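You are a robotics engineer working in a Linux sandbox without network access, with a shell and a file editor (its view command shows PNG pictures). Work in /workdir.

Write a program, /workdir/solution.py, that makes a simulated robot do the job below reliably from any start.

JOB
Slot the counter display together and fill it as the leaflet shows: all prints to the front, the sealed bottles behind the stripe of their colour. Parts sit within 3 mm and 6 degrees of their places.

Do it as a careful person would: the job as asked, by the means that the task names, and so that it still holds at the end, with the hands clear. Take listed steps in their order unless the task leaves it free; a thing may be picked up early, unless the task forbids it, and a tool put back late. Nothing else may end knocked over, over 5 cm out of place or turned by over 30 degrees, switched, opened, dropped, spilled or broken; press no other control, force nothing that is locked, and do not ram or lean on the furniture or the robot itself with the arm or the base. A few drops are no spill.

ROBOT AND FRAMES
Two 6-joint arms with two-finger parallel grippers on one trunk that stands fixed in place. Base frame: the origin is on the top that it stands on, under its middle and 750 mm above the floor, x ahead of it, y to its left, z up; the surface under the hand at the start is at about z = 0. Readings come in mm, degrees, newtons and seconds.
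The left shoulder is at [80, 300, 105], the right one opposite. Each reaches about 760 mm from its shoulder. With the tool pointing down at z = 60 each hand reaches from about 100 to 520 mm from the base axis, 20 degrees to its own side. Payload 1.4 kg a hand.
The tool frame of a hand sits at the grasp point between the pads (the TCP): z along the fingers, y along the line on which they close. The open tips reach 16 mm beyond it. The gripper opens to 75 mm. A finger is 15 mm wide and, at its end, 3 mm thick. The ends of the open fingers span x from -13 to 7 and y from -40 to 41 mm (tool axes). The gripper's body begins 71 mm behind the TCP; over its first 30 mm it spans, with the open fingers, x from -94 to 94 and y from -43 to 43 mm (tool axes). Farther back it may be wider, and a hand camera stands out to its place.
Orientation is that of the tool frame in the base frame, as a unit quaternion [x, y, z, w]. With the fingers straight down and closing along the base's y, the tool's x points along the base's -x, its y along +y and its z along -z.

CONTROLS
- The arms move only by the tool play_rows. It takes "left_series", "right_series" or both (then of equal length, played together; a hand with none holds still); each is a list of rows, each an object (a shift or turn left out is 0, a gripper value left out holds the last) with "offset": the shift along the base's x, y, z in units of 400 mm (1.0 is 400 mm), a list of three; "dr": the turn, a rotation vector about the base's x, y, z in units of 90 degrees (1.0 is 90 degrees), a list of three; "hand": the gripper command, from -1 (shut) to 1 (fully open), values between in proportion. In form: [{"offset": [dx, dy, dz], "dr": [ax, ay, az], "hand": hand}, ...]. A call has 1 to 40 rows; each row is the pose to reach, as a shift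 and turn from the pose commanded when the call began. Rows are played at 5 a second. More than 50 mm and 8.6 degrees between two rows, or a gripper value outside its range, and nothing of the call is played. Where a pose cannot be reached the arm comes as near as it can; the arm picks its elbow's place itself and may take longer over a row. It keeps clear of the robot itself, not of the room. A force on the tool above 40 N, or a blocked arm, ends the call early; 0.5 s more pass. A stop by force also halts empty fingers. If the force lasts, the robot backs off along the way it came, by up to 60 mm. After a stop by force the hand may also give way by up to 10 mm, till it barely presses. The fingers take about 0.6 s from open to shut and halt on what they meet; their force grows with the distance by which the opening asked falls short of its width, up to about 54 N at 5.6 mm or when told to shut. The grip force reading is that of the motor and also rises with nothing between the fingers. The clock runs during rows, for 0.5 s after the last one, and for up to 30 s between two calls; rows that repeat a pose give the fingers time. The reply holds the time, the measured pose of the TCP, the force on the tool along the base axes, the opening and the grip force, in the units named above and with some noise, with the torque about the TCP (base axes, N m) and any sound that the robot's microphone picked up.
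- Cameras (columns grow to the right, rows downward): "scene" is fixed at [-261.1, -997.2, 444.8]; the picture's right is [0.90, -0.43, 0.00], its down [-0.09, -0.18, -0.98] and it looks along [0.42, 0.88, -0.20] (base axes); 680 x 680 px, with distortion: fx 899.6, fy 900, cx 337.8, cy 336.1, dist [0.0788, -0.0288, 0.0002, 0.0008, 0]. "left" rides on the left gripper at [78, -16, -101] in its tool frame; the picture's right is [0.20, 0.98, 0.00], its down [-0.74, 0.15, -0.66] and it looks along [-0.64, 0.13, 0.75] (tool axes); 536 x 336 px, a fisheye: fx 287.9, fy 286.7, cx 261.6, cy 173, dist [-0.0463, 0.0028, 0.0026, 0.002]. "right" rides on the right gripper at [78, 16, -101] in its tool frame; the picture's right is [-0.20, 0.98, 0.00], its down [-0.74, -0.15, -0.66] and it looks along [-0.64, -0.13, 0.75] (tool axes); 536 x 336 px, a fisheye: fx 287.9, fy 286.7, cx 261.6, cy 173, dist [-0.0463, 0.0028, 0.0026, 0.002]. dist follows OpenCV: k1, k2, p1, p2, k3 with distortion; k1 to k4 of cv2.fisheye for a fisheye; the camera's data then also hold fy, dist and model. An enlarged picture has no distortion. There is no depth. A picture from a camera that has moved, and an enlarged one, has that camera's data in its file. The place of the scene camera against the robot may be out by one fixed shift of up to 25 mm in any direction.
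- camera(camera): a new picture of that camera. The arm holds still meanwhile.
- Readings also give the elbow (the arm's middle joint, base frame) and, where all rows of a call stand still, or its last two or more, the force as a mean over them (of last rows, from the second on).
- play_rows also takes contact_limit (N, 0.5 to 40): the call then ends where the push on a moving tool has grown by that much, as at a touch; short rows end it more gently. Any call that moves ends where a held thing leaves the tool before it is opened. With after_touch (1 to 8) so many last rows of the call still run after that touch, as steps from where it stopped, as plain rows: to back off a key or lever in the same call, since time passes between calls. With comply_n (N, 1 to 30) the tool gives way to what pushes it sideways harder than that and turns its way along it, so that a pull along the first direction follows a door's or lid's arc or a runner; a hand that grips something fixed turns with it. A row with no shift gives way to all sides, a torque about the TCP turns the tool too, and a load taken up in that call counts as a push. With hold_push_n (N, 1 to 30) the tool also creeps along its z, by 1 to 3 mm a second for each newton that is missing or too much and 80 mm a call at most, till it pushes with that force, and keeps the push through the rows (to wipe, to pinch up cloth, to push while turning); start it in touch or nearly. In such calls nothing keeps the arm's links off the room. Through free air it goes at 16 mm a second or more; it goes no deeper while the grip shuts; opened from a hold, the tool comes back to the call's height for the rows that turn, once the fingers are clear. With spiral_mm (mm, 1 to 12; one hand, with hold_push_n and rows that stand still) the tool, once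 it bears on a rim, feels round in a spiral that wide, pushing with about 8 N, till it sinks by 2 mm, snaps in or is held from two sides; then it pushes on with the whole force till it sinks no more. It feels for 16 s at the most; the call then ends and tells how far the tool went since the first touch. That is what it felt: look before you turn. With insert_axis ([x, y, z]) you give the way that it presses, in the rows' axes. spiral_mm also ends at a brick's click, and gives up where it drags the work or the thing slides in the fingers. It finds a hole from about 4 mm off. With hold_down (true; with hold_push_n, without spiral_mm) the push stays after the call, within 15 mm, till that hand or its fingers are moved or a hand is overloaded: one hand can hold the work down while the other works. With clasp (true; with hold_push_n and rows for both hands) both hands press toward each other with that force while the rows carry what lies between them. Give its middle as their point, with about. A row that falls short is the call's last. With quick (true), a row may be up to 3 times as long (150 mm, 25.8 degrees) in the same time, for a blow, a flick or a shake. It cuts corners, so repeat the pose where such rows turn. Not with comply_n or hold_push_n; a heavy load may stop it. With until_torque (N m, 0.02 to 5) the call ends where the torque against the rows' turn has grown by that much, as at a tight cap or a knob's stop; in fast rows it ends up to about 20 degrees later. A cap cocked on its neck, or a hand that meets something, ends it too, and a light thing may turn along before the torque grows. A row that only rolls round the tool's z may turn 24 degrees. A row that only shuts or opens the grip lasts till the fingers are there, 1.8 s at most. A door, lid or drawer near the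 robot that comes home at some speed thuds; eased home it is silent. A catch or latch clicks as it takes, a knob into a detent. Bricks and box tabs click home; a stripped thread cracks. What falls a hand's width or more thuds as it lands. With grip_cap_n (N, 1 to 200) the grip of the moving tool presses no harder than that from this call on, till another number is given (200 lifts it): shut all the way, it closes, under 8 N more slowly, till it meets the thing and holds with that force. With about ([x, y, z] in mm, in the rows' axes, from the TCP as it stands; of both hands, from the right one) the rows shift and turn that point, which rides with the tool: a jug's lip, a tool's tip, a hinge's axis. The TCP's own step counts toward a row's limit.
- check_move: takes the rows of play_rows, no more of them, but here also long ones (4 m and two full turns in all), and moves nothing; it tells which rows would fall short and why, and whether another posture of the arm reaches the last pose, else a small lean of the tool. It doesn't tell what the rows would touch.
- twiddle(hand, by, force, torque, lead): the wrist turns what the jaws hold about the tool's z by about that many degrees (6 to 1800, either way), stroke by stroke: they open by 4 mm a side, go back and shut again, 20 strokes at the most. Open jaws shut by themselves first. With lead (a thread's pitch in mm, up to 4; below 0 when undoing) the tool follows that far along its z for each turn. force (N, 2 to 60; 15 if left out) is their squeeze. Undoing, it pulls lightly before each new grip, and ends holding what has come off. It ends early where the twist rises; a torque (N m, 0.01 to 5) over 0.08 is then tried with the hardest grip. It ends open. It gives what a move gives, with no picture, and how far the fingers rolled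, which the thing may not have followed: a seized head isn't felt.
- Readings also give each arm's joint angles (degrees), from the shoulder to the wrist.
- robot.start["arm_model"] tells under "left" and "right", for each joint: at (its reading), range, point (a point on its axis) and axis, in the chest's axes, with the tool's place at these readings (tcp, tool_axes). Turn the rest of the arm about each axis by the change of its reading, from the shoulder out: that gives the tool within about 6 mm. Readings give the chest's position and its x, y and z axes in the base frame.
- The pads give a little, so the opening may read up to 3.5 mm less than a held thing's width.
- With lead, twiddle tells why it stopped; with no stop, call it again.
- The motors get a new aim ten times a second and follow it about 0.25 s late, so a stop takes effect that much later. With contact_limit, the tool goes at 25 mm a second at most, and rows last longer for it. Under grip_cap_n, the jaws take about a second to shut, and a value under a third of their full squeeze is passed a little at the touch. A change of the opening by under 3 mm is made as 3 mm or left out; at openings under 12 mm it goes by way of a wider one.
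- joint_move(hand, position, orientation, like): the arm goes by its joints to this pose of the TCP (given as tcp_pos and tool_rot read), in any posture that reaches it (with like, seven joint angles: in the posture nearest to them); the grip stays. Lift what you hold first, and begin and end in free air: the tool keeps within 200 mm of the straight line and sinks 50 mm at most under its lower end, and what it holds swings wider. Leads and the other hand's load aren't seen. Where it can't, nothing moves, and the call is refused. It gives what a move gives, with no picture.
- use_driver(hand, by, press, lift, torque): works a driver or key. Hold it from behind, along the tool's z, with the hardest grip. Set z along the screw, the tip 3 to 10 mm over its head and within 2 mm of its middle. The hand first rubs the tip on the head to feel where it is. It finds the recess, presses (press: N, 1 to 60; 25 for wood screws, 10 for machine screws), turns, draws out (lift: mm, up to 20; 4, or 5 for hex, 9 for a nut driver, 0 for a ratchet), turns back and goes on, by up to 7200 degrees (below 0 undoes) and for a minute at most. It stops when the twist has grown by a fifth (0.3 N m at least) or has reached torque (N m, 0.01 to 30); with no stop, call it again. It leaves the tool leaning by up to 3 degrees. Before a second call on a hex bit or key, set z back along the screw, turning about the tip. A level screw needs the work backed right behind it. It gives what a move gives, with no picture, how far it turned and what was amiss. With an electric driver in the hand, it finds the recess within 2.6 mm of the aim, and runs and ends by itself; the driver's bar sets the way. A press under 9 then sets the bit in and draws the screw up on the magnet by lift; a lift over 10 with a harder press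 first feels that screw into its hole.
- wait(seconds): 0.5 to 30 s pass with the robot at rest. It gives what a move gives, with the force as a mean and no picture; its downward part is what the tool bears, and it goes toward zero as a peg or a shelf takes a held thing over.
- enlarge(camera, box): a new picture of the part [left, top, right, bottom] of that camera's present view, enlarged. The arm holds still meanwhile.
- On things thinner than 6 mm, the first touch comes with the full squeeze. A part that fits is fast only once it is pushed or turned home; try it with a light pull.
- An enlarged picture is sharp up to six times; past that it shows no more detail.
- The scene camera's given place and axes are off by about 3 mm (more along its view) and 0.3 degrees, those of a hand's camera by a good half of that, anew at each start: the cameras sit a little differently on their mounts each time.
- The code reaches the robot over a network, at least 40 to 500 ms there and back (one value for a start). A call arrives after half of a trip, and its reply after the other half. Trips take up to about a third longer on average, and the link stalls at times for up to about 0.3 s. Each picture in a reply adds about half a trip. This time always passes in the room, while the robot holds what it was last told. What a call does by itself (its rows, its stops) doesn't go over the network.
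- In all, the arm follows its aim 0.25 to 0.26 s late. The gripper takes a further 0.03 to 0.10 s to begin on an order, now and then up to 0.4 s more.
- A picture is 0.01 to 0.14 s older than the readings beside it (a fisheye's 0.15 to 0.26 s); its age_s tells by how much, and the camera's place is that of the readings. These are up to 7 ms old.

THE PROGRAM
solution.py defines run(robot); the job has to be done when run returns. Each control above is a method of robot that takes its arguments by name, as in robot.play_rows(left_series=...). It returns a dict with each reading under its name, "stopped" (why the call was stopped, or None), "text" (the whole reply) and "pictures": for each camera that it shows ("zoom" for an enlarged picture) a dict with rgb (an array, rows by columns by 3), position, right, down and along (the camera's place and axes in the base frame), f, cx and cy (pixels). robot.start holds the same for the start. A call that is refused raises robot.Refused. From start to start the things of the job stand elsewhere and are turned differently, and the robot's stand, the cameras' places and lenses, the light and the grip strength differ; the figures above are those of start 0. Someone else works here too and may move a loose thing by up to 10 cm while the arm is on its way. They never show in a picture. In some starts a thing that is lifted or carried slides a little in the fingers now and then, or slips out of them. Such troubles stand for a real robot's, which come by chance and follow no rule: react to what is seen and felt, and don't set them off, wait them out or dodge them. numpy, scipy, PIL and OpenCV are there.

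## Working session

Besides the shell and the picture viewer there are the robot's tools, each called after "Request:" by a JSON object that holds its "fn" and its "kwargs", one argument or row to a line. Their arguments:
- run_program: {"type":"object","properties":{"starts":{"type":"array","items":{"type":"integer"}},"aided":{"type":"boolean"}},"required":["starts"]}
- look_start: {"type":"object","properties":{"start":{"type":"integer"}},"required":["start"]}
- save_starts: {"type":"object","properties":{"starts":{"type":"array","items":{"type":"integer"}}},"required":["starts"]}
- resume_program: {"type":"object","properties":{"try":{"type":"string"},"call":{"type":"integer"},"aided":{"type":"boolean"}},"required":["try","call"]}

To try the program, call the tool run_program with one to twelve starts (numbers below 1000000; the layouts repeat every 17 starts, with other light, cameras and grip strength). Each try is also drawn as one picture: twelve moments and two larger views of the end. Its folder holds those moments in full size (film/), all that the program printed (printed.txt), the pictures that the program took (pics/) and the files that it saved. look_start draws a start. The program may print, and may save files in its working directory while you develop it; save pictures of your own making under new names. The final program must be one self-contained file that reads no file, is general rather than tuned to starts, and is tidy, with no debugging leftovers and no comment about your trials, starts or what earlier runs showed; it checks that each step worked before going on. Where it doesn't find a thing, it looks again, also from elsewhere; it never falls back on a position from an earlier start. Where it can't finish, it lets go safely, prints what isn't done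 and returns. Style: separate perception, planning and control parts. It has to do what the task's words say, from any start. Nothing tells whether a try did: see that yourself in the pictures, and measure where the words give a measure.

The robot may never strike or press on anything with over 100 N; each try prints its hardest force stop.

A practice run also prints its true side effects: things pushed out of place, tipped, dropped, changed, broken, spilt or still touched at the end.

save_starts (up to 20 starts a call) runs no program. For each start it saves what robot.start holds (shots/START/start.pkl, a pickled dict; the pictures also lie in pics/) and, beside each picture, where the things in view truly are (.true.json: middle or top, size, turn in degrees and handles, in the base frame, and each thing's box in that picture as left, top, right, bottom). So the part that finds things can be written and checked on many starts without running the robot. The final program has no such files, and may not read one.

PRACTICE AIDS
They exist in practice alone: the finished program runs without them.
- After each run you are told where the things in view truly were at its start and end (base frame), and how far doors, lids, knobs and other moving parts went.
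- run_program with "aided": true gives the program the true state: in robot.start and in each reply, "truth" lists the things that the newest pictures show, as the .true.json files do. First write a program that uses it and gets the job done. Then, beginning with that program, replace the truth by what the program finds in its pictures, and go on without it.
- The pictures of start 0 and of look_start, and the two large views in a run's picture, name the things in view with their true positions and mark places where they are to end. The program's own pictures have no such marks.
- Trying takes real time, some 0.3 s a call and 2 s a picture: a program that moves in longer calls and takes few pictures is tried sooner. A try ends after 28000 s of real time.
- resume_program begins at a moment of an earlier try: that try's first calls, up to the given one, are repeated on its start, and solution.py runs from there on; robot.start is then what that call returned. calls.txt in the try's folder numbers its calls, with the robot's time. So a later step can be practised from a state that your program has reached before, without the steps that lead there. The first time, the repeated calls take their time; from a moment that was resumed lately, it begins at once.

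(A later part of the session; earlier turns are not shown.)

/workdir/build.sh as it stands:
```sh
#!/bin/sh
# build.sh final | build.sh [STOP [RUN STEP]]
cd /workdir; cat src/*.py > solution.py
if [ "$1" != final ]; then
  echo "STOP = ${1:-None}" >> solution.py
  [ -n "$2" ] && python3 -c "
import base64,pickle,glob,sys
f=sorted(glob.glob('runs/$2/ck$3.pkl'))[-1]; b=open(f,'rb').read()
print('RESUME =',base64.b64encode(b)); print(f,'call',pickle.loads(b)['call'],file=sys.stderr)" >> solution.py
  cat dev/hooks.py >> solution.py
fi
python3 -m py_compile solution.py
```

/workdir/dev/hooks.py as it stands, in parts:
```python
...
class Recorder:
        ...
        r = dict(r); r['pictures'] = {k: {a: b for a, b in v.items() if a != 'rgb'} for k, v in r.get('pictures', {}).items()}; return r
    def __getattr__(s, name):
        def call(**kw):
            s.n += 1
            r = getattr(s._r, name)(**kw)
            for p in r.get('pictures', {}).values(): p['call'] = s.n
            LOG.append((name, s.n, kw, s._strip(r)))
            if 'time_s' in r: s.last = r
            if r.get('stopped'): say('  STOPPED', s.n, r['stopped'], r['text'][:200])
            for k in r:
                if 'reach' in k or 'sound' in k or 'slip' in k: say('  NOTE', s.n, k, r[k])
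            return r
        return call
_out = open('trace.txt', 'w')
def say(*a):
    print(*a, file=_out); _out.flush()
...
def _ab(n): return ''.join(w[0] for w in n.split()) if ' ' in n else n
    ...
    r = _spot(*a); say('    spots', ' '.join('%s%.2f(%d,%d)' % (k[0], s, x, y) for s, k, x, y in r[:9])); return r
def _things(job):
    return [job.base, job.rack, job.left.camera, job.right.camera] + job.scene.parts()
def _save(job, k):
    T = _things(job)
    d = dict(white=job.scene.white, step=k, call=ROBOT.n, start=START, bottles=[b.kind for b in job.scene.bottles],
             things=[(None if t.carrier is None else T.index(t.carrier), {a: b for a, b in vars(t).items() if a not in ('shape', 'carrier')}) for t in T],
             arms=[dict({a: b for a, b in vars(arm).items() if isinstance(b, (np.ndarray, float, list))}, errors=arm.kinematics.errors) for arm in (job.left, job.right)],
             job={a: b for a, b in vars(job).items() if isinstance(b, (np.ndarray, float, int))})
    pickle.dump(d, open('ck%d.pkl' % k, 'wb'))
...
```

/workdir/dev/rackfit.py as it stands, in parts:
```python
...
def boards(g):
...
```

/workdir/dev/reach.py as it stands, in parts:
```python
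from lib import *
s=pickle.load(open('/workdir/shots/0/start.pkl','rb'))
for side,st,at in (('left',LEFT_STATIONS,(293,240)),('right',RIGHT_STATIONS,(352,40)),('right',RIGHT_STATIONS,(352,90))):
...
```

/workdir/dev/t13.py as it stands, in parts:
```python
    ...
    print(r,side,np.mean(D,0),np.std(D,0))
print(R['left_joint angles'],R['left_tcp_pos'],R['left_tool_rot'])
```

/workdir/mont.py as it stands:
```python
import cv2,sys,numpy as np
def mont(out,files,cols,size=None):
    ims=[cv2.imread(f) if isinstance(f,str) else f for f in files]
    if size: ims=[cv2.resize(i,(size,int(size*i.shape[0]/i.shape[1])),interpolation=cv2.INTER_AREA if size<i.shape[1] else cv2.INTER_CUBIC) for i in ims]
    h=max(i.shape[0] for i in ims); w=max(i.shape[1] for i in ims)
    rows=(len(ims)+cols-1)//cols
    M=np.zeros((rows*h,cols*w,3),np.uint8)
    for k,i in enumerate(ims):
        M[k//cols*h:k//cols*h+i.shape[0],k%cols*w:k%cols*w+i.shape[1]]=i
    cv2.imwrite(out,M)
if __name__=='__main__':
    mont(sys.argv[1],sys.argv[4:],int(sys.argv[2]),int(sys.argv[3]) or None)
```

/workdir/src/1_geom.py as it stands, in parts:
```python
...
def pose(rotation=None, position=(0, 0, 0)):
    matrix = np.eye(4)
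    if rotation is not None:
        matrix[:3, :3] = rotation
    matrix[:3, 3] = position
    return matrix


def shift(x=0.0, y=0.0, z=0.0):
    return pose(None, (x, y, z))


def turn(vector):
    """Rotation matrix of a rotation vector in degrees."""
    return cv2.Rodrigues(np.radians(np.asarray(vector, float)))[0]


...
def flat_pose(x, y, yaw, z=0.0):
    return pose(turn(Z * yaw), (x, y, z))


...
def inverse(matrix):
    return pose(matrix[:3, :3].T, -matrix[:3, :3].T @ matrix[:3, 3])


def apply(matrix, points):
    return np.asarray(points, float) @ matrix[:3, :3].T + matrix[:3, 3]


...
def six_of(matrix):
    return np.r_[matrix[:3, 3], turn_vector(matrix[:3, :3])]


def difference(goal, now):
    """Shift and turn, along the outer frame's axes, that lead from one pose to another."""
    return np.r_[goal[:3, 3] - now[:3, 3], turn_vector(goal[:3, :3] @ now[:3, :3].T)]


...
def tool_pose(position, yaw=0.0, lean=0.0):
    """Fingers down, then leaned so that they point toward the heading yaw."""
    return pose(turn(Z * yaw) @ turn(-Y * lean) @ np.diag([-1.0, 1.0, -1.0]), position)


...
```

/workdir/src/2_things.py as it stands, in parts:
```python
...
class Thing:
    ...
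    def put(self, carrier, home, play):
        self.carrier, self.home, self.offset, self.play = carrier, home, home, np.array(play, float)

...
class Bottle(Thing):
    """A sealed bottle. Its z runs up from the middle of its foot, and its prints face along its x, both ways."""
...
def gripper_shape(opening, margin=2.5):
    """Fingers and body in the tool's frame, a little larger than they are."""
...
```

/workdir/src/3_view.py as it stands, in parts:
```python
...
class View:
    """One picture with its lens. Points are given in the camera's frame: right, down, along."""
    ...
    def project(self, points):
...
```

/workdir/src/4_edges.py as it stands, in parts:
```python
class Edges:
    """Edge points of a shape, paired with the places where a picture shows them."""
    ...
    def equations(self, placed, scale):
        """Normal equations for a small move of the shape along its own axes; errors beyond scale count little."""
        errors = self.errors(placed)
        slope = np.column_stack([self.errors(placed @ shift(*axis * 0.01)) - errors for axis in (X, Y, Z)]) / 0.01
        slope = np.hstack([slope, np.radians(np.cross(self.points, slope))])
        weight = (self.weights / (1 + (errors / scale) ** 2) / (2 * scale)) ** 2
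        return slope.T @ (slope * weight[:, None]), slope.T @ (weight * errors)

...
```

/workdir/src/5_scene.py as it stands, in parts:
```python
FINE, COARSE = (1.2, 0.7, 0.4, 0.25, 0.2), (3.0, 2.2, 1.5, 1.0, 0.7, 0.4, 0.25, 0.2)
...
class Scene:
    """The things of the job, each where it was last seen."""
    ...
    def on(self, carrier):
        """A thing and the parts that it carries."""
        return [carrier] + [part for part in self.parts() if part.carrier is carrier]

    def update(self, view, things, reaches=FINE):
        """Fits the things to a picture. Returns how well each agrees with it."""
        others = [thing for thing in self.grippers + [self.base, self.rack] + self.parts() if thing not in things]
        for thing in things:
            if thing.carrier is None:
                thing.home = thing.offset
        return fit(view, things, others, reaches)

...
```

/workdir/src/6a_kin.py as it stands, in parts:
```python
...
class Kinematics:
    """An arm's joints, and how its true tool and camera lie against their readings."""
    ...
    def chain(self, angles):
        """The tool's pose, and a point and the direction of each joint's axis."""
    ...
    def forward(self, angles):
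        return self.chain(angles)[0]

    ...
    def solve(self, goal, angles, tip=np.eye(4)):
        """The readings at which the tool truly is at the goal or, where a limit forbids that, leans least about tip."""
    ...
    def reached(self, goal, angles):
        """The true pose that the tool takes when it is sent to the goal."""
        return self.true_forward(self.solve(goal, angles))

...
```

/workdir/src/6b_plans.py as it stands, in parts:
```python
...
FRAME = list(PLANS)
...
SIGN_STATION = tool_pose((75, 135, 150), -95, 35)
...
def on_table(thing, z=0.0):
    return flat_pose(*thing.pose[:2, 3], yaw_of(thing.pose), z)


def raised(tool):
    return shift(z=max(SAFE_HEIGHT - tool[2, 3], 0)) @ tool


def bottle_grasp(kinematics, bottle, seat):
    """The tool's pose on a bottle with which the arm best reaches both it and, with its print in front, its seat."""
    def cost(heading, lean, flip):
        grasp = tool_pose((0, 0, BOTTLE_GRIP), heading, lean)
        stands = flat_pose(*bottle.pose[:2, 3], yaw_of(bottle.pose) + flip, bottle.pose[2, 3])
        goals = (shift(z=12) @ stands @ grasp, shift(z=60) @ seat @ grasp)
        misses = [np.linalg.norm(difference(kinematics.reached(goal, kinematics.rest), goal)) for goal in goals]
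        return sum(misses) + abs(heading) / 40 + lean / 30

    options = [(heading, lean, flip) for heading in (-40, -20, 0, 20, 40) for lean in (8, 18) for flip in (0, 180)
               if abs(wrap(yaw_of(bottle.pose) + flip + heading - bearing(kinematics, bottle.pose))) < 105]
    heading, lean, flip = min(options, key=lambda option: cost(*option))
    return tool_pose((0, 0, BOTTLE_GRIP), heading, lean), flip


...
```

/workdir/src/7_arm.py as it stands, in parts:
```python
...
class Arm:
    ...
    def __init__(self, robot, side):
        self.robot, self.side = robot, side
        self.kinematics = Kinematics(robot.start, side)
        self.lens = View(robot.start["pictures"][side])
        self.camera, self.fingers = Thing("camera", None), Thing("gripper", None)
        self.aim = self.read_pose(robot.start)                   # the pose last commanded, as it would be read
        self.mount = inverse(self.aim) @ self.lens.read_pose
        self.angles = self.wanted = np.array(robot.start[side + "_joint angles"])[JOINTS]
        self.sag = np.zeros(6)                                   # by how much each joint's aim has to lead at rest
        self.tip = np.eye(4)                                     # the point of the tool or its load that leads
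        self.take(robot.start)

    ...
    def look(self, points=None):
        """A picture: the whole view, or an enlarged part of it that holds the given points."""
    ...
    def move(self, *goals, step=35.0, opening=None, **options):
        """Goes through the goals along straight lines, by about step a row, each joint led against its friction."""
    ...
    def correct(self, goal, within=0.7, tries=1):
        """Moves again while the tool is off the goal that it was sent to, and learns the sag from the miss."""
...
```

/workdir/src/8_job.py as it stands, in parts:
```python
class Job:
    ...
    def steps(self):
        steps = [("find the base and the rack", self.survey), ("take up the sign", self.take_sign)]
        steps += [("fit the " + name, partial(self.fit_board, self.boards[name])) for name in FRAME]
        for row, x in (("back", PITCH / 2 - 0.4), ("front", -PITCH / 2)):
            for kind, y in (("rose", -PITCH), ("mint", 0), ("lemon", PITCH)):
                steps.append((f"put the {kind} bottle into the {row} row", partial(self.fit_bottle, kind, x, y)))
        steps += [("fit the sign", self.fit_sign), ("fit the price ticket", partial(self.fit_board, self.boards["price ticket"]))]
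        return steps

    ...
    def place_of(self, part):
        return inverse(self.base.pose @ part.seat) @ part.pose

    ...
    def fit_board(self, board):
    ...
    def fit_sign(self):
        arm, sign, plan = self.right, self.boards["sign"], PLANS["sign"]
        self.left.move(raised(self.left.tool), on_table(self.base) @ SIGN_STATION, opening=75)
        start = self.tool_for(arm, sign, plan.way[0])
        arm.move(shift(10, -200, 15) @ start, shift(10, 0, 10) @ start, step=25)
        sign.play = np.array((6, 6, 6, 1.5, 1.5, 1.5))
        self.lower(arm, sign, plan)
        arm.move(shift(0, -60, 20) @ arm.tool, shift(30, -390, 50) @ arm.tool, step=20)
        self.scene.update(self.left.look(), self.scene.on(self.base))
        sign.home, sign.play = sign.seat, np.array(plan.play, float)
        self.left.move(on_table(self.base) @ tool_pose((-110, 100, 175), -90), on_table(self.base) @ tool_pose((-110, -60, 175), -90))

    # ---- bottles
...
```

View /workdir/v/a.png

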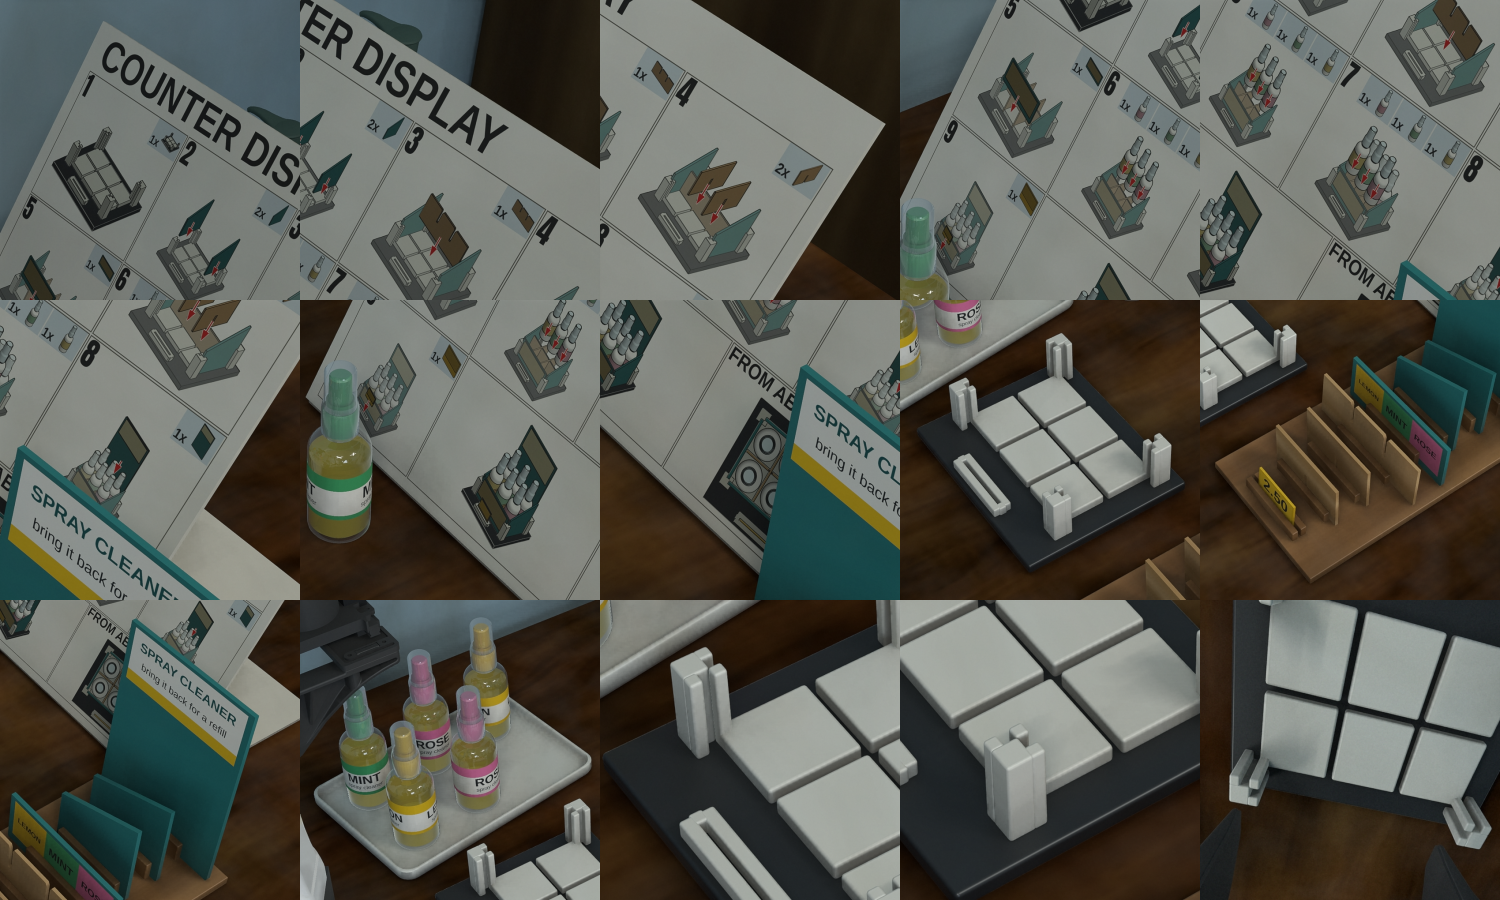

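```bash
cd /workdir/dev && cat > t20.py <<'E'
from lib import *
import itertools
st=pickle.load(open('/workdir/shots/0/start.pkl','rb'))
K=Kinematics(st,'left'); print(K.limits)
lens=View(st['pictures']['left']); tool0=pose(Rotation.from_quat(st['left_tool_rot']).as_matrix(),st['left_tcp_pos']); mount=inverse(tool0)@lens.read_pose
class G: pass
def score(station,by,opening):
    sc=Scene([]); sc.base.offset=flat_pose(293,by,0)
    for n in FRAME: b=sc.boards[n]; b.put(sc.base,b.seat,(1,)*6)
    sg=sc.boards['sign']; sg.put(sc.base,sg.seat@shift(z=44),(1,)*6)
    B=[]
    for x in(-22.5,22.5):
        for y in(-45,0,45): b=Bottle('mint'); b.put(sc.base,flat_pose(x,y,0,20),(1,)*6); B.append(b)
    goal=sc.base.pose@station; q=K.solve(goal,K.rest); T=K.forward(q); miss=difference(goal,T)
    eye=inverse(T@mount); scn=[(t.shape,eye@t.pose) for t in sc.on(sc.base)+B]+[(gripper_shape(opening),eye@T)]
    out=[]
    for t in (sg,sc.base):
        pl=[p for s,p in scn if s is t.shape][0]
        e=Edges(lens,t.shape,pl,scn,2); e.weights=e.trust; e.pixels=lens.project(apply(pl,e.points))
        M,_=e.equations(pl,0.5); C=np.linalg.inv(M+np.diag(1/np.array([6,6,6,1.5,1.5,1.5])**2))
        P=sg.foot if t is sg else apply(sg.offset,sg.foot)
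        sd=[]
        for p in P:
            J=np.hstack([np.eye(3),np.radians(np.cross(np.eye(3),p)).T]); sd.append(np.sqrt(np.diag(J@C@J.T)))
        out.append((len(e.points),np.max(sd,0)))
    return out,miss,(T@mount)[:3,3]-sc.base.pose[:3,3],q
res=[]
for x,y,z,yaw,lean,op in itertools.product((75,110,135),(110,140),(100,130,160),(-100,-80,-60),(0,15,30),(75,)):
    o,m,c,q=score(tool_pose((x,y,z),yaw,lean),240,op)
    if np.abs(m[3:]).max()<4 and np.abs(m[:3]).max()<2: res.append((np.linalg.norm(o[0][1][:2]),x,y,z,yaw,lean,op,o,c))
res.sort(key=lambda r:r[0])
for r in res[:25]: print('%.2f'%r[0],r[1:7],r[7][0],r[7][1],r[8].round())
print(score(SIGN_STATION,240,75))
E
OMP_NUM_THREADS=1 python3 t20.py
```

```text
[[-148.  173.]
 [ -88.  118.]
 [   2.  175.]
 [ -88.   88.]
 [   2.  178.]
 [-118.  118.]]
0.61 (135, 110, 160, -60, 15, 75) (377, array([0.59, 0.13, 0.63])) (178, array([0.41, 1.83, 2.75])) [ 70. 189. 237.]
0.71 (135, 140, 160, -60, 15, 75) (369, array([0.7 , 0.14, 0.96])) (246, array([0.27, 0.62, 0.89])) [ 70. 219. 237.]
0.83 (135, 140, 160, -60, 30, 75) (391, array([0.81, 0.14, 0.92])) (125, array([0.39, 2.81, 2.62])) [ 62. 234. 208.]
0.86 (135, 110, 160, -60, 0, 75) (334, array([0.83, 0.19, 1.27])) (360, array([0.25, 0.33, 0.86])) [ 76. 168. 258.]
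1.01 (135, 140, 130, -60, 30, 75) (390, array([1.  , 0.15, 0.95])) (186, array([0.3 , 1.36, 1.01])) [ 62. 234. 178.]
1.05 (135, 140, 160, -60, 0, 75) (352, array([1.04, 0.2 , 1.31])) (512, array([0.19, 0.23, 0.52])) [ 76. 198. 258.]
1.37 (135, 110, 160, -80, 0, 75) (210, array([0.6 , 1.23, 2.43])) (408, array([0.35, 0.42, 1.18])) [102. 183. 260.]
1.41 (135, 110, 130, -60, 15, 75) (321, array([1.39, 0.24, 1.68])) (270, array([0.28, 0.96, 1.31])) [ 70. 189. 207.]
1.43 (135, 140, 130, -60, 15, 75) (353, array([1.41, 0.21, 1.38])) (340, array([0.22, 0.34, 0.5 ])) [ 70. 219. 207.]
1.54 (135, 110, 160, -60, 30, 75) (375, array([1.53, 0.18, 0.78])) (75, array([0.95, 4.37, 3.18])) [ 62. 204. 208.]
1.64 (110, 110, 160, -60, 0, 75) (254, array([0.76, 1.45, 2.82])) (274, array([0.28, 0.26, 0.7 ])) [ 54. 169. 259.]
1.67 (135, 110, 130, -60, 30, 75) (369, array([1.66, 0.2 , 1.51])) (125, array([0.35, 2.33, 2.15])) [ 62. 204. 178.]
2.10 (110, 140, 160, -60, 0, 75) (193, array([0.93, 1.88, 3.11])) (374, array([0.29, 0.31, 0.77])) [ 54. 199. 259.]
2.41 (135, 110, 130, -60, 0, 75) (268, array([2.28, 0.78, 3.69])) (415, array([0.25, 0.3 , 0.67])) [ 82. 169. 231.]
2.71 (110, 110, 130, -60, 0, 75) (231, array([2.69, 0.32, 4.55])) (270, array([0.35, 0.27, 0.73])) [ 57. 169. 231.]
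2.74 (135, 110, 100, -60, 0, 75) (224, array([2.59, 0.89, 3.55])) (451, array([0.21, 0.22, 0.44])) [ 82. 169. 201.]
2.91 (110, 110, 100, -60, 0, 75) (186, array([2.89, 0.34, 4.05])) (268, array([0.35, 0.33, 0.92])) [ 57. 169. 201.]
2.99 (75, 110, 160, -100, 0, 75) (180, array([2.92, 0.65, 4.79])) (504, array([0.18, 0.22, 0.53])) [ 72. 189. 261.]
3.18 (135, 140, 130, -60, 0, 75) (265, array([3.07, 0.83, 3.95])) (530, array([0.19, 0.24, 0.49])) [ 82. 199. 231.]
3.40 (75, 110, 130, -100, 0, 75) (132, array([3.3 , 0.79, 5.03])) (497, array([0.18, 0.23, 0.55])) [ 72. 189. 231.]
3.40 (135, 110, 100, -60, 15, 75) (256, array([3.34, 0.67, 3.27])) (323, array([0.22, 0.48, 0.64])) [ 70. 189. 177.]
3.43 (110, 140, 130, -60, 0, 75) (159, array([3.37, 0.66, 4.63])) (343, array([0.35, 0.4 , 1.02])) [ 57. 199. 231.]
3.55 (135, 140, 100, -60, 0, 75) (220, array([3.42, 0.93, 3.7 ])) (490, array([0.19, 0.25, 0.52])) [ 82. 199. 201.]
3.62 (75, 140, 160, -100, 0, 75) (145, array([3.55, 0.71, 5.11])) (414, array([0.21, 0.31, 0.67])) [ 72. 219. 261.]
3.66 (135, 110, 130, -80, 0, 75) (166, array([3.  , 2.09, 4.63])) (378, array([0.39, 0.42, 1.1 ])) [105. 184. 231.]
([(66, array([4.63, 3.25, 4.4 ])), (405, array([0.2 , 0.29, 0.48]))], array([-0.  ,  0.01,  0.02, -5.42,  8.87, -5.9 ]), array([ 50.37, 251.76, 196.74]), array([ -22.6 ,    8.78,   89.84,   85.5 ,   59.87, -115.5 ]))
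```

```bash
cd /workdir/dev && python3 - <<'E'
s=open('t20.py').read()
s=s[:s.index('res=[]')]+'''
rng=np.random.default_rng(0); res=[]
for k in range(2500):
    x,y,z,yaw,lean=rng.integers(-12,30)*5,rng.integers(0,40)*5,rng.integers(12,40)*5,rng.integers(-22,3)*5,rng.integers(0,12)*5
    op=rng.choice((0,75))
    S=tool_pose((x,y,z),yaw,lean); c=apply(S,gripper_shape(op).points)
    if c[:,0].max()>190: continue
    if np.any((np.abs(c[:,0])<75)&(np.abs(c[:,1])<95)&(c[:,2]<160)) or np.any((np.abs(c[:,0]-50)<35)&(np.abs(c[:,1])<95)): continue
    g=flat_pose(293,240,0)@S
    m=difference(g,K.reached(g,K.rest))
    if np.abs(m[3:]).max()>2 or np.abs(m[:3]).max()>2: continue
    o,m,c,q=score(S,240,op)
    res.append((np.sqrt(np.sum(o[0][1][:2]**2)+np.sum(o[1][1][:2]**2)),x,y,z,yaw,lean,op,o,c))
res.sort(key=lambda r:r[0]); print(len(res))
for r in res[:20]: print('%.2f'%r[0],np.array(r[1:7]),r[7][0],r[7][1],r[8].round())
'''
open('t20.py','w').write(s)
E
OMP_NUM_THREADS=1 python3 t20.py
```

```text
[[-148.  173.]
 [ -88.  118.]
 [   2.  175.]
 [ -88.   88.]
 [   2.  178.]
 [-118.  118.]]
355
0.80 [135 110 155 -85   0   0] (263, array([0.55, 0.48, 1.74])) (581, array([0.22, 0.24, 0.54])) [110. 186. 255.]
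0.96 [ 55 175 175 -35  10   0] (639, array([0.71, 0.41, 0.24])) (359, array([0.31, 0.41, 0.8 ])) [-31. 216. 261.]
1.38 [ 60 160 100 -30  15   0] (210, array([0.94, 0.84, 0.4 ])) (254, array([0.34, 0.45, 1.15])) [-36. 196. 177.]
1.40 [105 180 135 -50  30  75] (479, array([1.17, 0.25, 0.57])) (238, array([0.42, 0.57, 0.84])) [ 17. 260. 183.]
1.49 [-45 155 185  -5  20   0] (477, array([0.59, 1.28, 0.29])) (231, array([0.39, 0.28, 0.84])) [-153.  148.  253.]
1.49 [ 40 170 175 -30  25   0] (505, array([0.82, 0.66, 0.22])) (177, array([0.76, 0.73, 1.14])) [-66. 212. 233.]
1.54 [ 60 175 145 -40  25   0] (350, array([1.27, 0.66, 0.42])) (313, array([0.31, 0.48, 0.66])) [-37. 235. 203.]
1.55 [ 55 195 160 -25  25  75] (437, array([0.71, 0.51, 0.33])) (127, array([0.81, 1.  , 1.53])) [-54. 228. 218.]
1.59 [ 65 185 115 -40  35   0] (391, array([1.36, 0.68, 0.43])) (313, array([0.27, 0.37, 0.56])) [-39. 250. 153.]
1.60 [-50 170 190 -10  10   0] (431, array([0.83, 1.32, 0.45])) (600, array([0.29, 0.24, 0.66])) [-145.  170.  276.]
1.73 [130  20  75 -90   5   0] (133, array([0.91, 1.44, 2.37])) (383, array([0.27, 0.16, 0.41])) [114. 106. 168.]
1.90 [120 195 120 -50  40  75] (471, array([1.09, 0.2 , 0.53])) (151, array([0.87, 1.27, 2.62])) [ 28. 280. 147.]
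1.92 [-35 150 185   0  15   0] (403, array([0.5 , 1.66, 0.26])) (171, array([0.77, 0.3 , 1.09])) [-136.  134.  262.]
2.21 [ 45 170  85 -30  40  75] (257, array([1.42, 1.1 , 0.57])) (220, array([1.2 , 0.45, 1.38])) [-71. 218. 112.]
2.32 [ 65 190 160 -40  35  75] (347, array([1.47, 0.69, 0.49])) (157, array([0.77, 1.47, 1.26])) [-39. 255. 198.]
2.36 [-60 135 175   5  10   0] (326, array([0.51, 2.28, 0.32])) (364, array([0.31, 0.2 , 0.73])) [-152.  111.  261.]
2.39 [ 60 190  65 -30  35  75] (339, array([1.35, 1.06, 0.54])) (194, array([1.56, 0.59, 1.87])) [-53. 237. 103.]
2.41 [-30 150 145  -5  35  75] (246, array([0.8 , 1.89, 0.47])) (132, array([1.17, 0.47, 1.34])) [-152.  144.  183.]
2.52 [100 145 145 -45  30   0] (528, array([0.71, 0.25, 0.26])) (69, array([0.87, 2.24, 2.12])) [  5. 217. 193.]
2.53 [-35 145 145  -5  40   0] (387, array([0.71, 2.03, 0.27])) (120, array([1.26, 0.45, 1.32])) [-160.  140.  172.]
```

```bash
cd /workdir/dev && python3 - <<'E'
s=open('t20.py').read()
s=s.replace("rng.integers(-12,30)*5,rng.integers(0,40)*5,rng.integers(12,40)*5,rng.integers(-22,3)*5,rng.integers(0,12)*5","rng.integers(20,31)*5,rng.integers(4,30)*5,rng.integers(16,38)*5,rng.integers(-20,-9)*5,rng.integers(-2,5)*5").replace("op=rng.choice((0,75))","op=0").replace("range(2500)","range(1800)")
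open('t21.py','w').write(s)
E
OMP_NUM_THREADS=1 python3 t21.py | tail -21; cd ..; python3 mont.py v/a.png 2 680 shots/0/pics/000_scene.png shots/2/pics/000_scene.png
```

```text
69
0.46 [140  65 145 -90  10   0] (276, array([0.29, 0.2 , 0.59])) (539, array([0.21, 0.22, 0.46])) [123. 159. 231.]
0.49 [140  35 145 -90   0   0] (228, array([0.27, 0.26, 0.48])) (465, array([0.25, 0.19, 0.56])) [124. 113. 246.]
0.49 [135  70 150 -85   5   0] (278, array([0.33, 0.2 , 0.75])) (540, array([0.21, 0.2 , 0.5 ])) [111. 154. 243.]
0.63 [135  85 150 -90  10   0] (268, array([0.47, 0.28, 0.88])) (586, array([0.21, 0.22, 0.49])) [117. 179. 235.]
0.84 [130  20 110 -90 -10   0] (179, array([0.26, 0.74, 1.72])) (426, array([0.22, 0.17, 0.46])) [114.  79. 223.]
0.84 [145  40 150 -90  15   0] (258, array([0.25, 0.19, 0.33])) (274, array([0.52, 0.59, 1.08])) [127. 141. 227.]
0.90 [105 140 105 -50  15   0] (364, array([0.7 , 0.19, 0.41])) (221, array([0.39, 0.37, 0.91])) [ 27. 207. 182.]
0.95 [145  25 140 -90 -10   0] (207, array([0.32, 0.84, 1.87])) (503, array([0.25, 0.18, 0.49])) [127.  84. 252.]
1.05 [140  30 135 -95 -10   0] (198, array([0.38, 0.93, 2.03])) (514, array([0.24, 0.18, 0.49])) [129.  90. 248.]
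1.24 [140  30 115 -90  -5   0] (177, array([0.54, 1.08, 2.23])) (537, array([0.21, 0.16, 0.4 ])) [124.  99. 222.]
1.25 [110 140 155 -55  20   0] (380, array([0.92, 0.23, 0.69])) (179, array([0.53, 0.61, 1.1 ])) [ 35. 219. 223.]
1.31 [135 105 155 -90  -5   0] (219, array([0.59, 1.11, 3.14])) (565, array([0.24, 0.25, 0.62])) [118. 174. 262.]
1.32 [135  40 135 -85  -5   0] (214, array([0.71, 1.06, 2.87])) (487, array([0.24, 0.19, 0.55])) [113. 107. 242.]
1.34 [145  25 115 -90   0   0] (177, array([0.6 , 1.16, 2.17])) (433, array([0.24, 0.18, 0.49])) [129. 103. 216.]
1.54 [140  30 110 -95   0   0] (171, array([0.74, 1.32, 2.36])) (581, array([0.2 , 0.15, 0.38])) [130. 109. 211.]
1.58 [130  35 110 -90   0   0] (184, array([0.92, 1.26, 2.84])) (490, array([0.19, 0.16, 0.41])) [114. 113. 211.]
1.71 [135  20  80 -90   5   0] (135, array([0.86, 1.43, 2.29])) (375, array([0.33, 0.17, 0.47])) [119. 106. 173.]
1.73 [130  55 130 -90  -5   0] (211, array([1.12, 1.28, 3.37])) (579, array([0.21, 0.17, 0.45])) [114. 124. 237.]
2.13 [140  25  85 -90  10   0] (141, array([1.22, 1.71, 2.5 ])) (372, array([0.35, 0.21, 0.47])) [124. 119. 171.]
2.19 [140  25  80 -90  10   0] (134, array([1.26, 1.76, 2.47])) (382, array([0.31, 0.19, 0.42])) [124. 119. 166.]
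```

View /workdir/v/a.png

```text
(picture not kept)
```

```bash
cd /workdir/dev && python3 - <<'E'
s=open('t20.py').read()
s=s[:s.index('rng=')]+'''
for S in [((135,70,150),-85,5),((135,85,155),-90,10),((140,80,155),-85,10),((140,75,160),-88,10),((135,90,160),-85,5),((135,80,150),-82,8)]:
  for by in (240,290):
    o,m,c,q=score(tool_pose(*S),by,0); P=K.chain(q)[1]
    print(S,by,o[0],o[1],'miss',m[3:].round(),'q',q.round(),'elbow',P[2].round(),'wrist',P[3].round(),P[4].round())
'''
open('t22.py','w').write(s)
E
OMP_NUM_THREADS=1 python3 t22.py; grep -n "SIGN_STATION" ../src/*.py
```

```text
[[-148.  173.]
 [ -88.  118.]
 [   2.  175.]
 [ -88.   88.]
 [   2.  178.]
 [-118.  118.]]
((135, 70, 150), -85, 5) 240 (278, array([0.33, 0.2 , 0.75])) (540, array([0.21, 0.2 , 0.5 ])) miss [-0.  0. -0.] q [  3.  22.  71.  86.  85. -82.] elbow [181. 294. 349.] wrist [429. 281. 393.] [469. 279. 320.]
((135, 70, 150), -85, 5) 290 (276, array([0.34, 0.2 , 0.78])) (544, array([0.21, 0.2 , 0.5 ])) miss [-0.  1. -0.] q [ -5.  22.  71.  86.  85. -90.] elbow [180. 310. 349.] wrist [427. 330. 393.] [468. 334. 320.]
((135, 85, 155), -90, 10) 240 (269, array([0.49, 0.28, 0.93])) (587, array([0.21, 0.23, 0.5 ])) miss [-0.  2. -0.] q [ -2.  21.  72.  86.  80. -91.] elbow [173. 303. 352.] wrist [420. 310. 400.] [462. 311. 327.]
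((135, 85, 155), -90, 10) 290 (261, array([2.41, 1.46, 3.96])) (587, array([0.21, 0.22, 0.5 ])) miss [-1.  3. -0.] q [ -9.  21.  72.  86.  80. -99.] elbow [172. 318. 352.] wrist [417. 358. 400.] [458. 364. 327.]
((140, 80, 155), -85, 10) 240 (296, array([0.37, 0.21, 0.77])) (507, array([0.21, 0.23, 0.5 ])) miss [-0.  2. -0.] q [ -1.  22.  70.  86.  80. -86.] elbow [180. 302. 350.] wrist [427. 305. 400.] [469. 306. 328.]
((140, 80, 155), -85, 10) 290 (292, array([0.38, 0.21, 0.83])) (540, array([0.21, 0.22, 0.49])) miss [-1.  3. -0.] q [ -8.  22.  70.  86.  80. -93.] elbow [179. 317. 349.] wrist [423. 353. 400.] [465. 359. 328.]
((140, 75, 160), -88, 10) 240 (297, array([0.38, 0.23, 0.8 ])) (545, array([0.22, 0.23, 0.5 ])) miss [-0.  3. -0.] q [  0.  21.  70.  86.  80. -88.] elbow [175. 300. 351.] wrist [422. 300. 405.] [465. 300. 333.]
((140, 75, 160), -88, 10) 290 (304, array([0.37, 0.22, 0.78])) (587, array([0.21, 0.22, 0.5 ])) miss [-1.  4. -0.] q [ -8.  21.  70.  86.  80. -95.] elbow [174. 315. 351.] wrist [419. 347. 405.] [461. 353. 333.]
((135, 90, 160), -85, 5) 240 (290, array([0.47, 0.24, 1.1 ])) (582, array([0.22, 0.23, 0.52])) miss [-0.  2. -0.] q [ -0.  21.  71.  86.  85. -85.] elbow [174. 300. 352.] wrist [421. 300. 403.] [464. 300. 331.]
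((135, 90, 160), -85, 5) 290 (289, array([0.47, 0.24, 1.13])) (584, array([0.21, 0.23, 0.52])) miss [-1.  3. -0.] q [ -8.  21.  71.  86.  85. -93.] elbow [175. 315. 351.] wrist [419. 348. 403.] [462. 354. 331.]
((135, 80, 150), -82, 8) 240 (292, array([0.36, 0.19, 0.8 ])) (498, array([0.21, 0.22, 0.5 ])) miss [-0.  0. -0.] q [  0.  23.  71.  86.  82. -82.] elbow [181. 300. 349.] wrist [429. 300. 395.] [470. 300. 322.]
((135, 80, 150), -82, 8) 290 (292, array([0.37, 0.19, 0.83])) (503, array([0.21, 0.22, 0.5 ])) miss [-0.  1. -0.] q [ -8.  23.  71.  86.  82. -89.] elbow [180. 316. 349.] wrist [426. 349. 395.] [467. 354. 322.]
../src/6b_plans.py:31:SIGN_STATION = tool_pose((75, 135, 150), -95, 35)
../src/8_job.py:164:        self.left.move(raised(self.left.tool), on_table(self.base) @ SIGN_STATION, opening=75)
```

```bash
cd /workdir && python3 - <<'E'
import re
p='src/6b_plans.py'; s=open(p).read()
s=s.replace("SIGN_STATION = tool_pose((75, 135, 150), -95, 35)","SIGN_STATION = tool_pose((137, 72, 150), -84, 7)")
s=s.replace('''def bottle_grasp(''','''def nudge(side, opening, by):
    """The tool's pose, from the ticket's seat, at which the finger on that side is so far past its upright face."""
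    return shift(0, side * (by - 1), 27) @ pose(turn(X * 12)) @ tool_pose((0, side * opening / 2, 16))


def bottle_grasp(''')
open(p,'w').write(s)
p='src/8_job.py'; s=open(p).read()
s=s.replace('''("fit the price ticket", partial(self.fit_board, self.boards["price ticket"]))]''','''("fit the price ticket", self.fit_ticket)]''')
s=s.replace('''        self.left.move(raised(self.left.tool), on_table(self.base) @ SIGN_STATION, opening=75)
''','''        station = on_table(self.base) @ SIGN_STATION
        self.left.move(raised(self.left.tool), shift(0, 40, 30) @ station, station, opening=2)
        self.scene.update(self.left.look(), self.scene.on(self.base), COARSE)
''')
s=s.replace('''        self.left.move(on_table(self.base) @ tool_pose((-110, 100, 175), -90), on_table(self.base) @ tool_pose((-110, -60, 175), -90))
''','''        self.left.move(*(on_table(self.base) @ tool_pose((x, y, 175), -90)
                         for x, y in ((135, 130), (-100, 130), (-100, -60))))

    def fit_ticket(self):
        """The ticket has play enough to lean: where it does, a finger pushes it upright."""
        arm, ticket = self.left, self.boards["price ticket"]
        self.fit_board(ticket)
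        for by in (0.3, 1.0, 1.7):
            lean = six_of(self.place_of(ticket))[3]
            if abs(lean) < 3.5:
                break
            side, seat = np.sign(lean), self.base.pose @ ticket.seat
            beside, pushed = (seat @ nudge(side, 14, depth) for depth in (-8, by))
            arm.move(shift(z=15) @ beside, beside, pushed, step=5, opening=14)
            arm.correct(pushed, 0.6, 2)
            arm.move(beside, shift(z=20) @ beside, step=8)
            self.scene.update(arm.look(apply(ticket.pose, ticket.shape.corners * (2.5, 40, 1))), self.scene.on(self.base))
        arm.move(shift(-40, 0, 100) @ arm.tool)
''')
open(p,'w').write(s)
p='dev/hooks.py'; s=open(p).read()
s=s.replace('''            for k in r:
                if 'reach' in k''','''            if 'truth' in r: s.truth(r['truth'])
            for k in r:
                if 'reach' in k''')
s=s.replace('''    def __getattr__(s, name):''','''    def truth(s, things):
        things = things.get('things', things) if isinstance(things, dict) else things
        try:
            line = '; '.join('%s %s y%s t%s' % (_ab(t['name']), ','.join('%g' % v for v in t.get('centre', ())), t.get('yaw'), t.get('tilt')) for t in things)
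        except Exception: line = str(things)[:300]
        _tr.write('%d %s\\n' % (s.n, line)); _tr.flush()
    def __getattr__(s, name):''')
s=s.replace("_out = open('trace.txt', 'w')","_out = open('trace.txt', 'w'); _tr = open('truth.txt', 'w')")
s=s.replace("def _things(job):","""def _seats(job):
    say('  SEATS', ' | '.join('%s %s' % (_ab(t.name), six_of(job.place_of(t)).round(1).tolist()) for t in job.scene.on(job.base)[1:][-1:] + [job.scene.boards['price ticket']] * (job.scene.boards['price ticket'].carrier is job.base)))
def _things(job):""")
s=s.replace("            _save(job, k)\n","            _save(job, k); _seats(job)\n")
open(p,'w').write(s)
E
./build.sh None 016_start1 13
```

```text
runs/016_start1/ck13.pkl call 441
```

Request:
{"fn": "resume_program", "kwargs": {
  "try": "016_start1",
  "call": 441,
  "aided": true
}}

```text
start 1: the program ran to its end; ended at 965 s after 173 calls; force stops 0; side effects: none; picture: runs/018_start1/film.png
truly, at the start (base frame, mm): price ticket middle [234.0, 40.0, 24.0], turned -90.0 degrees; short divider middle [266.0, 40.0, 33.0], turned -90.0 degrees; short divider middle [300.0, 40.0, 33.0], turned -90.0 degrees; long divider middle [335.0, 40.0, 33.0], turned -90.0 degrees; striped front board middle [369.0, 40.0, 34.0], turned -90.0 degrees; sloped side board middle [403.0, 40.0, 51.0], turned -90.0 degrees; sloped side board middle [437.0, 40.0, 51.0], turned -90.0 degrees; tall sign board middle [474.0, 40.0, 101.0], turned -90.0 degrees; sealed lemon spray middle [413.0, 478.0, 64.0], turned -5.0 degrees; sealed mint spray middle [282.0, 489.0, 64.0], turned 45.0 degrees; sealed rose spray middle [396.0, 405.0, 64.0], turned 89.0 degrees; sealed lemon spray middle [322.0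, 411.0, 64.0], turned -25.0 degrees; sealed mint spray middle [411.0, 326.0, 60.0], turned 114.0 degrees; sealed rose spray middle [348.0, 483.0, 64.0], turned -115.0 degrees; dust cap middle [395.0, -248.0, 112.0], turned 40.0 degrees; black spray button middle [395.0, -248.0, 113.0], slid to -0.0 (shut 0.0, open 6.0)
truly, at the end (base frame, mm): price ticket middle [220.0, 240.0, 28.0], turned -90.0 degrees; short divider middle [292.0, 217.0, 37.0], turned 0.0 degrees; short divider middle [292.0, 262.0, 37.0], turned 0.0 degrees; long divider middle [293.0, 240.0, 37.0], turned -90.0 degrees; striped front board middle [247.0, 240.0, 38.0], turned -90.0 degrees; sloped side board middle [293.0, 308.0, 55.0], turned 0.0 degrees; sloped side board middle [293.0, 172.0, 55.0], turned 0.0 degrees; tall sign board middle [337.0, 240.0, 105.0], turned -90.0 degrees; sealed lemon spray middle [269.0, 285.0, 80.0], turned 0.0 degrees; sealed mint spray middle [314.0, 238.0, 80.0], turned 0.0 degrees; sealed rose spray middle [314.0, 195.0, 80.0], turned 0.0 degrees; sealed lemon spray middle [314.0, 284.0, 80.0], turned -2.0 degrees; sealed mint spray middle [270.0, 240.0, 80.0], turned 179.0 degrees; sealed rose spray middle [269.0, 195.0, 80.0], turned -179.0 degrees; dust cap middle [395.0, -248.0, 112.0], turned 40.0 degrees; black spray button middle [395.0, -248.0, 113.0], slid to -0.0 (shut 0.0, open 6.0)
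truly, parts that move: black spray button slides from 0 (shut) to 6 (open) mm: -0 at the start, -0 to -0 on the way, -0 at the end
```

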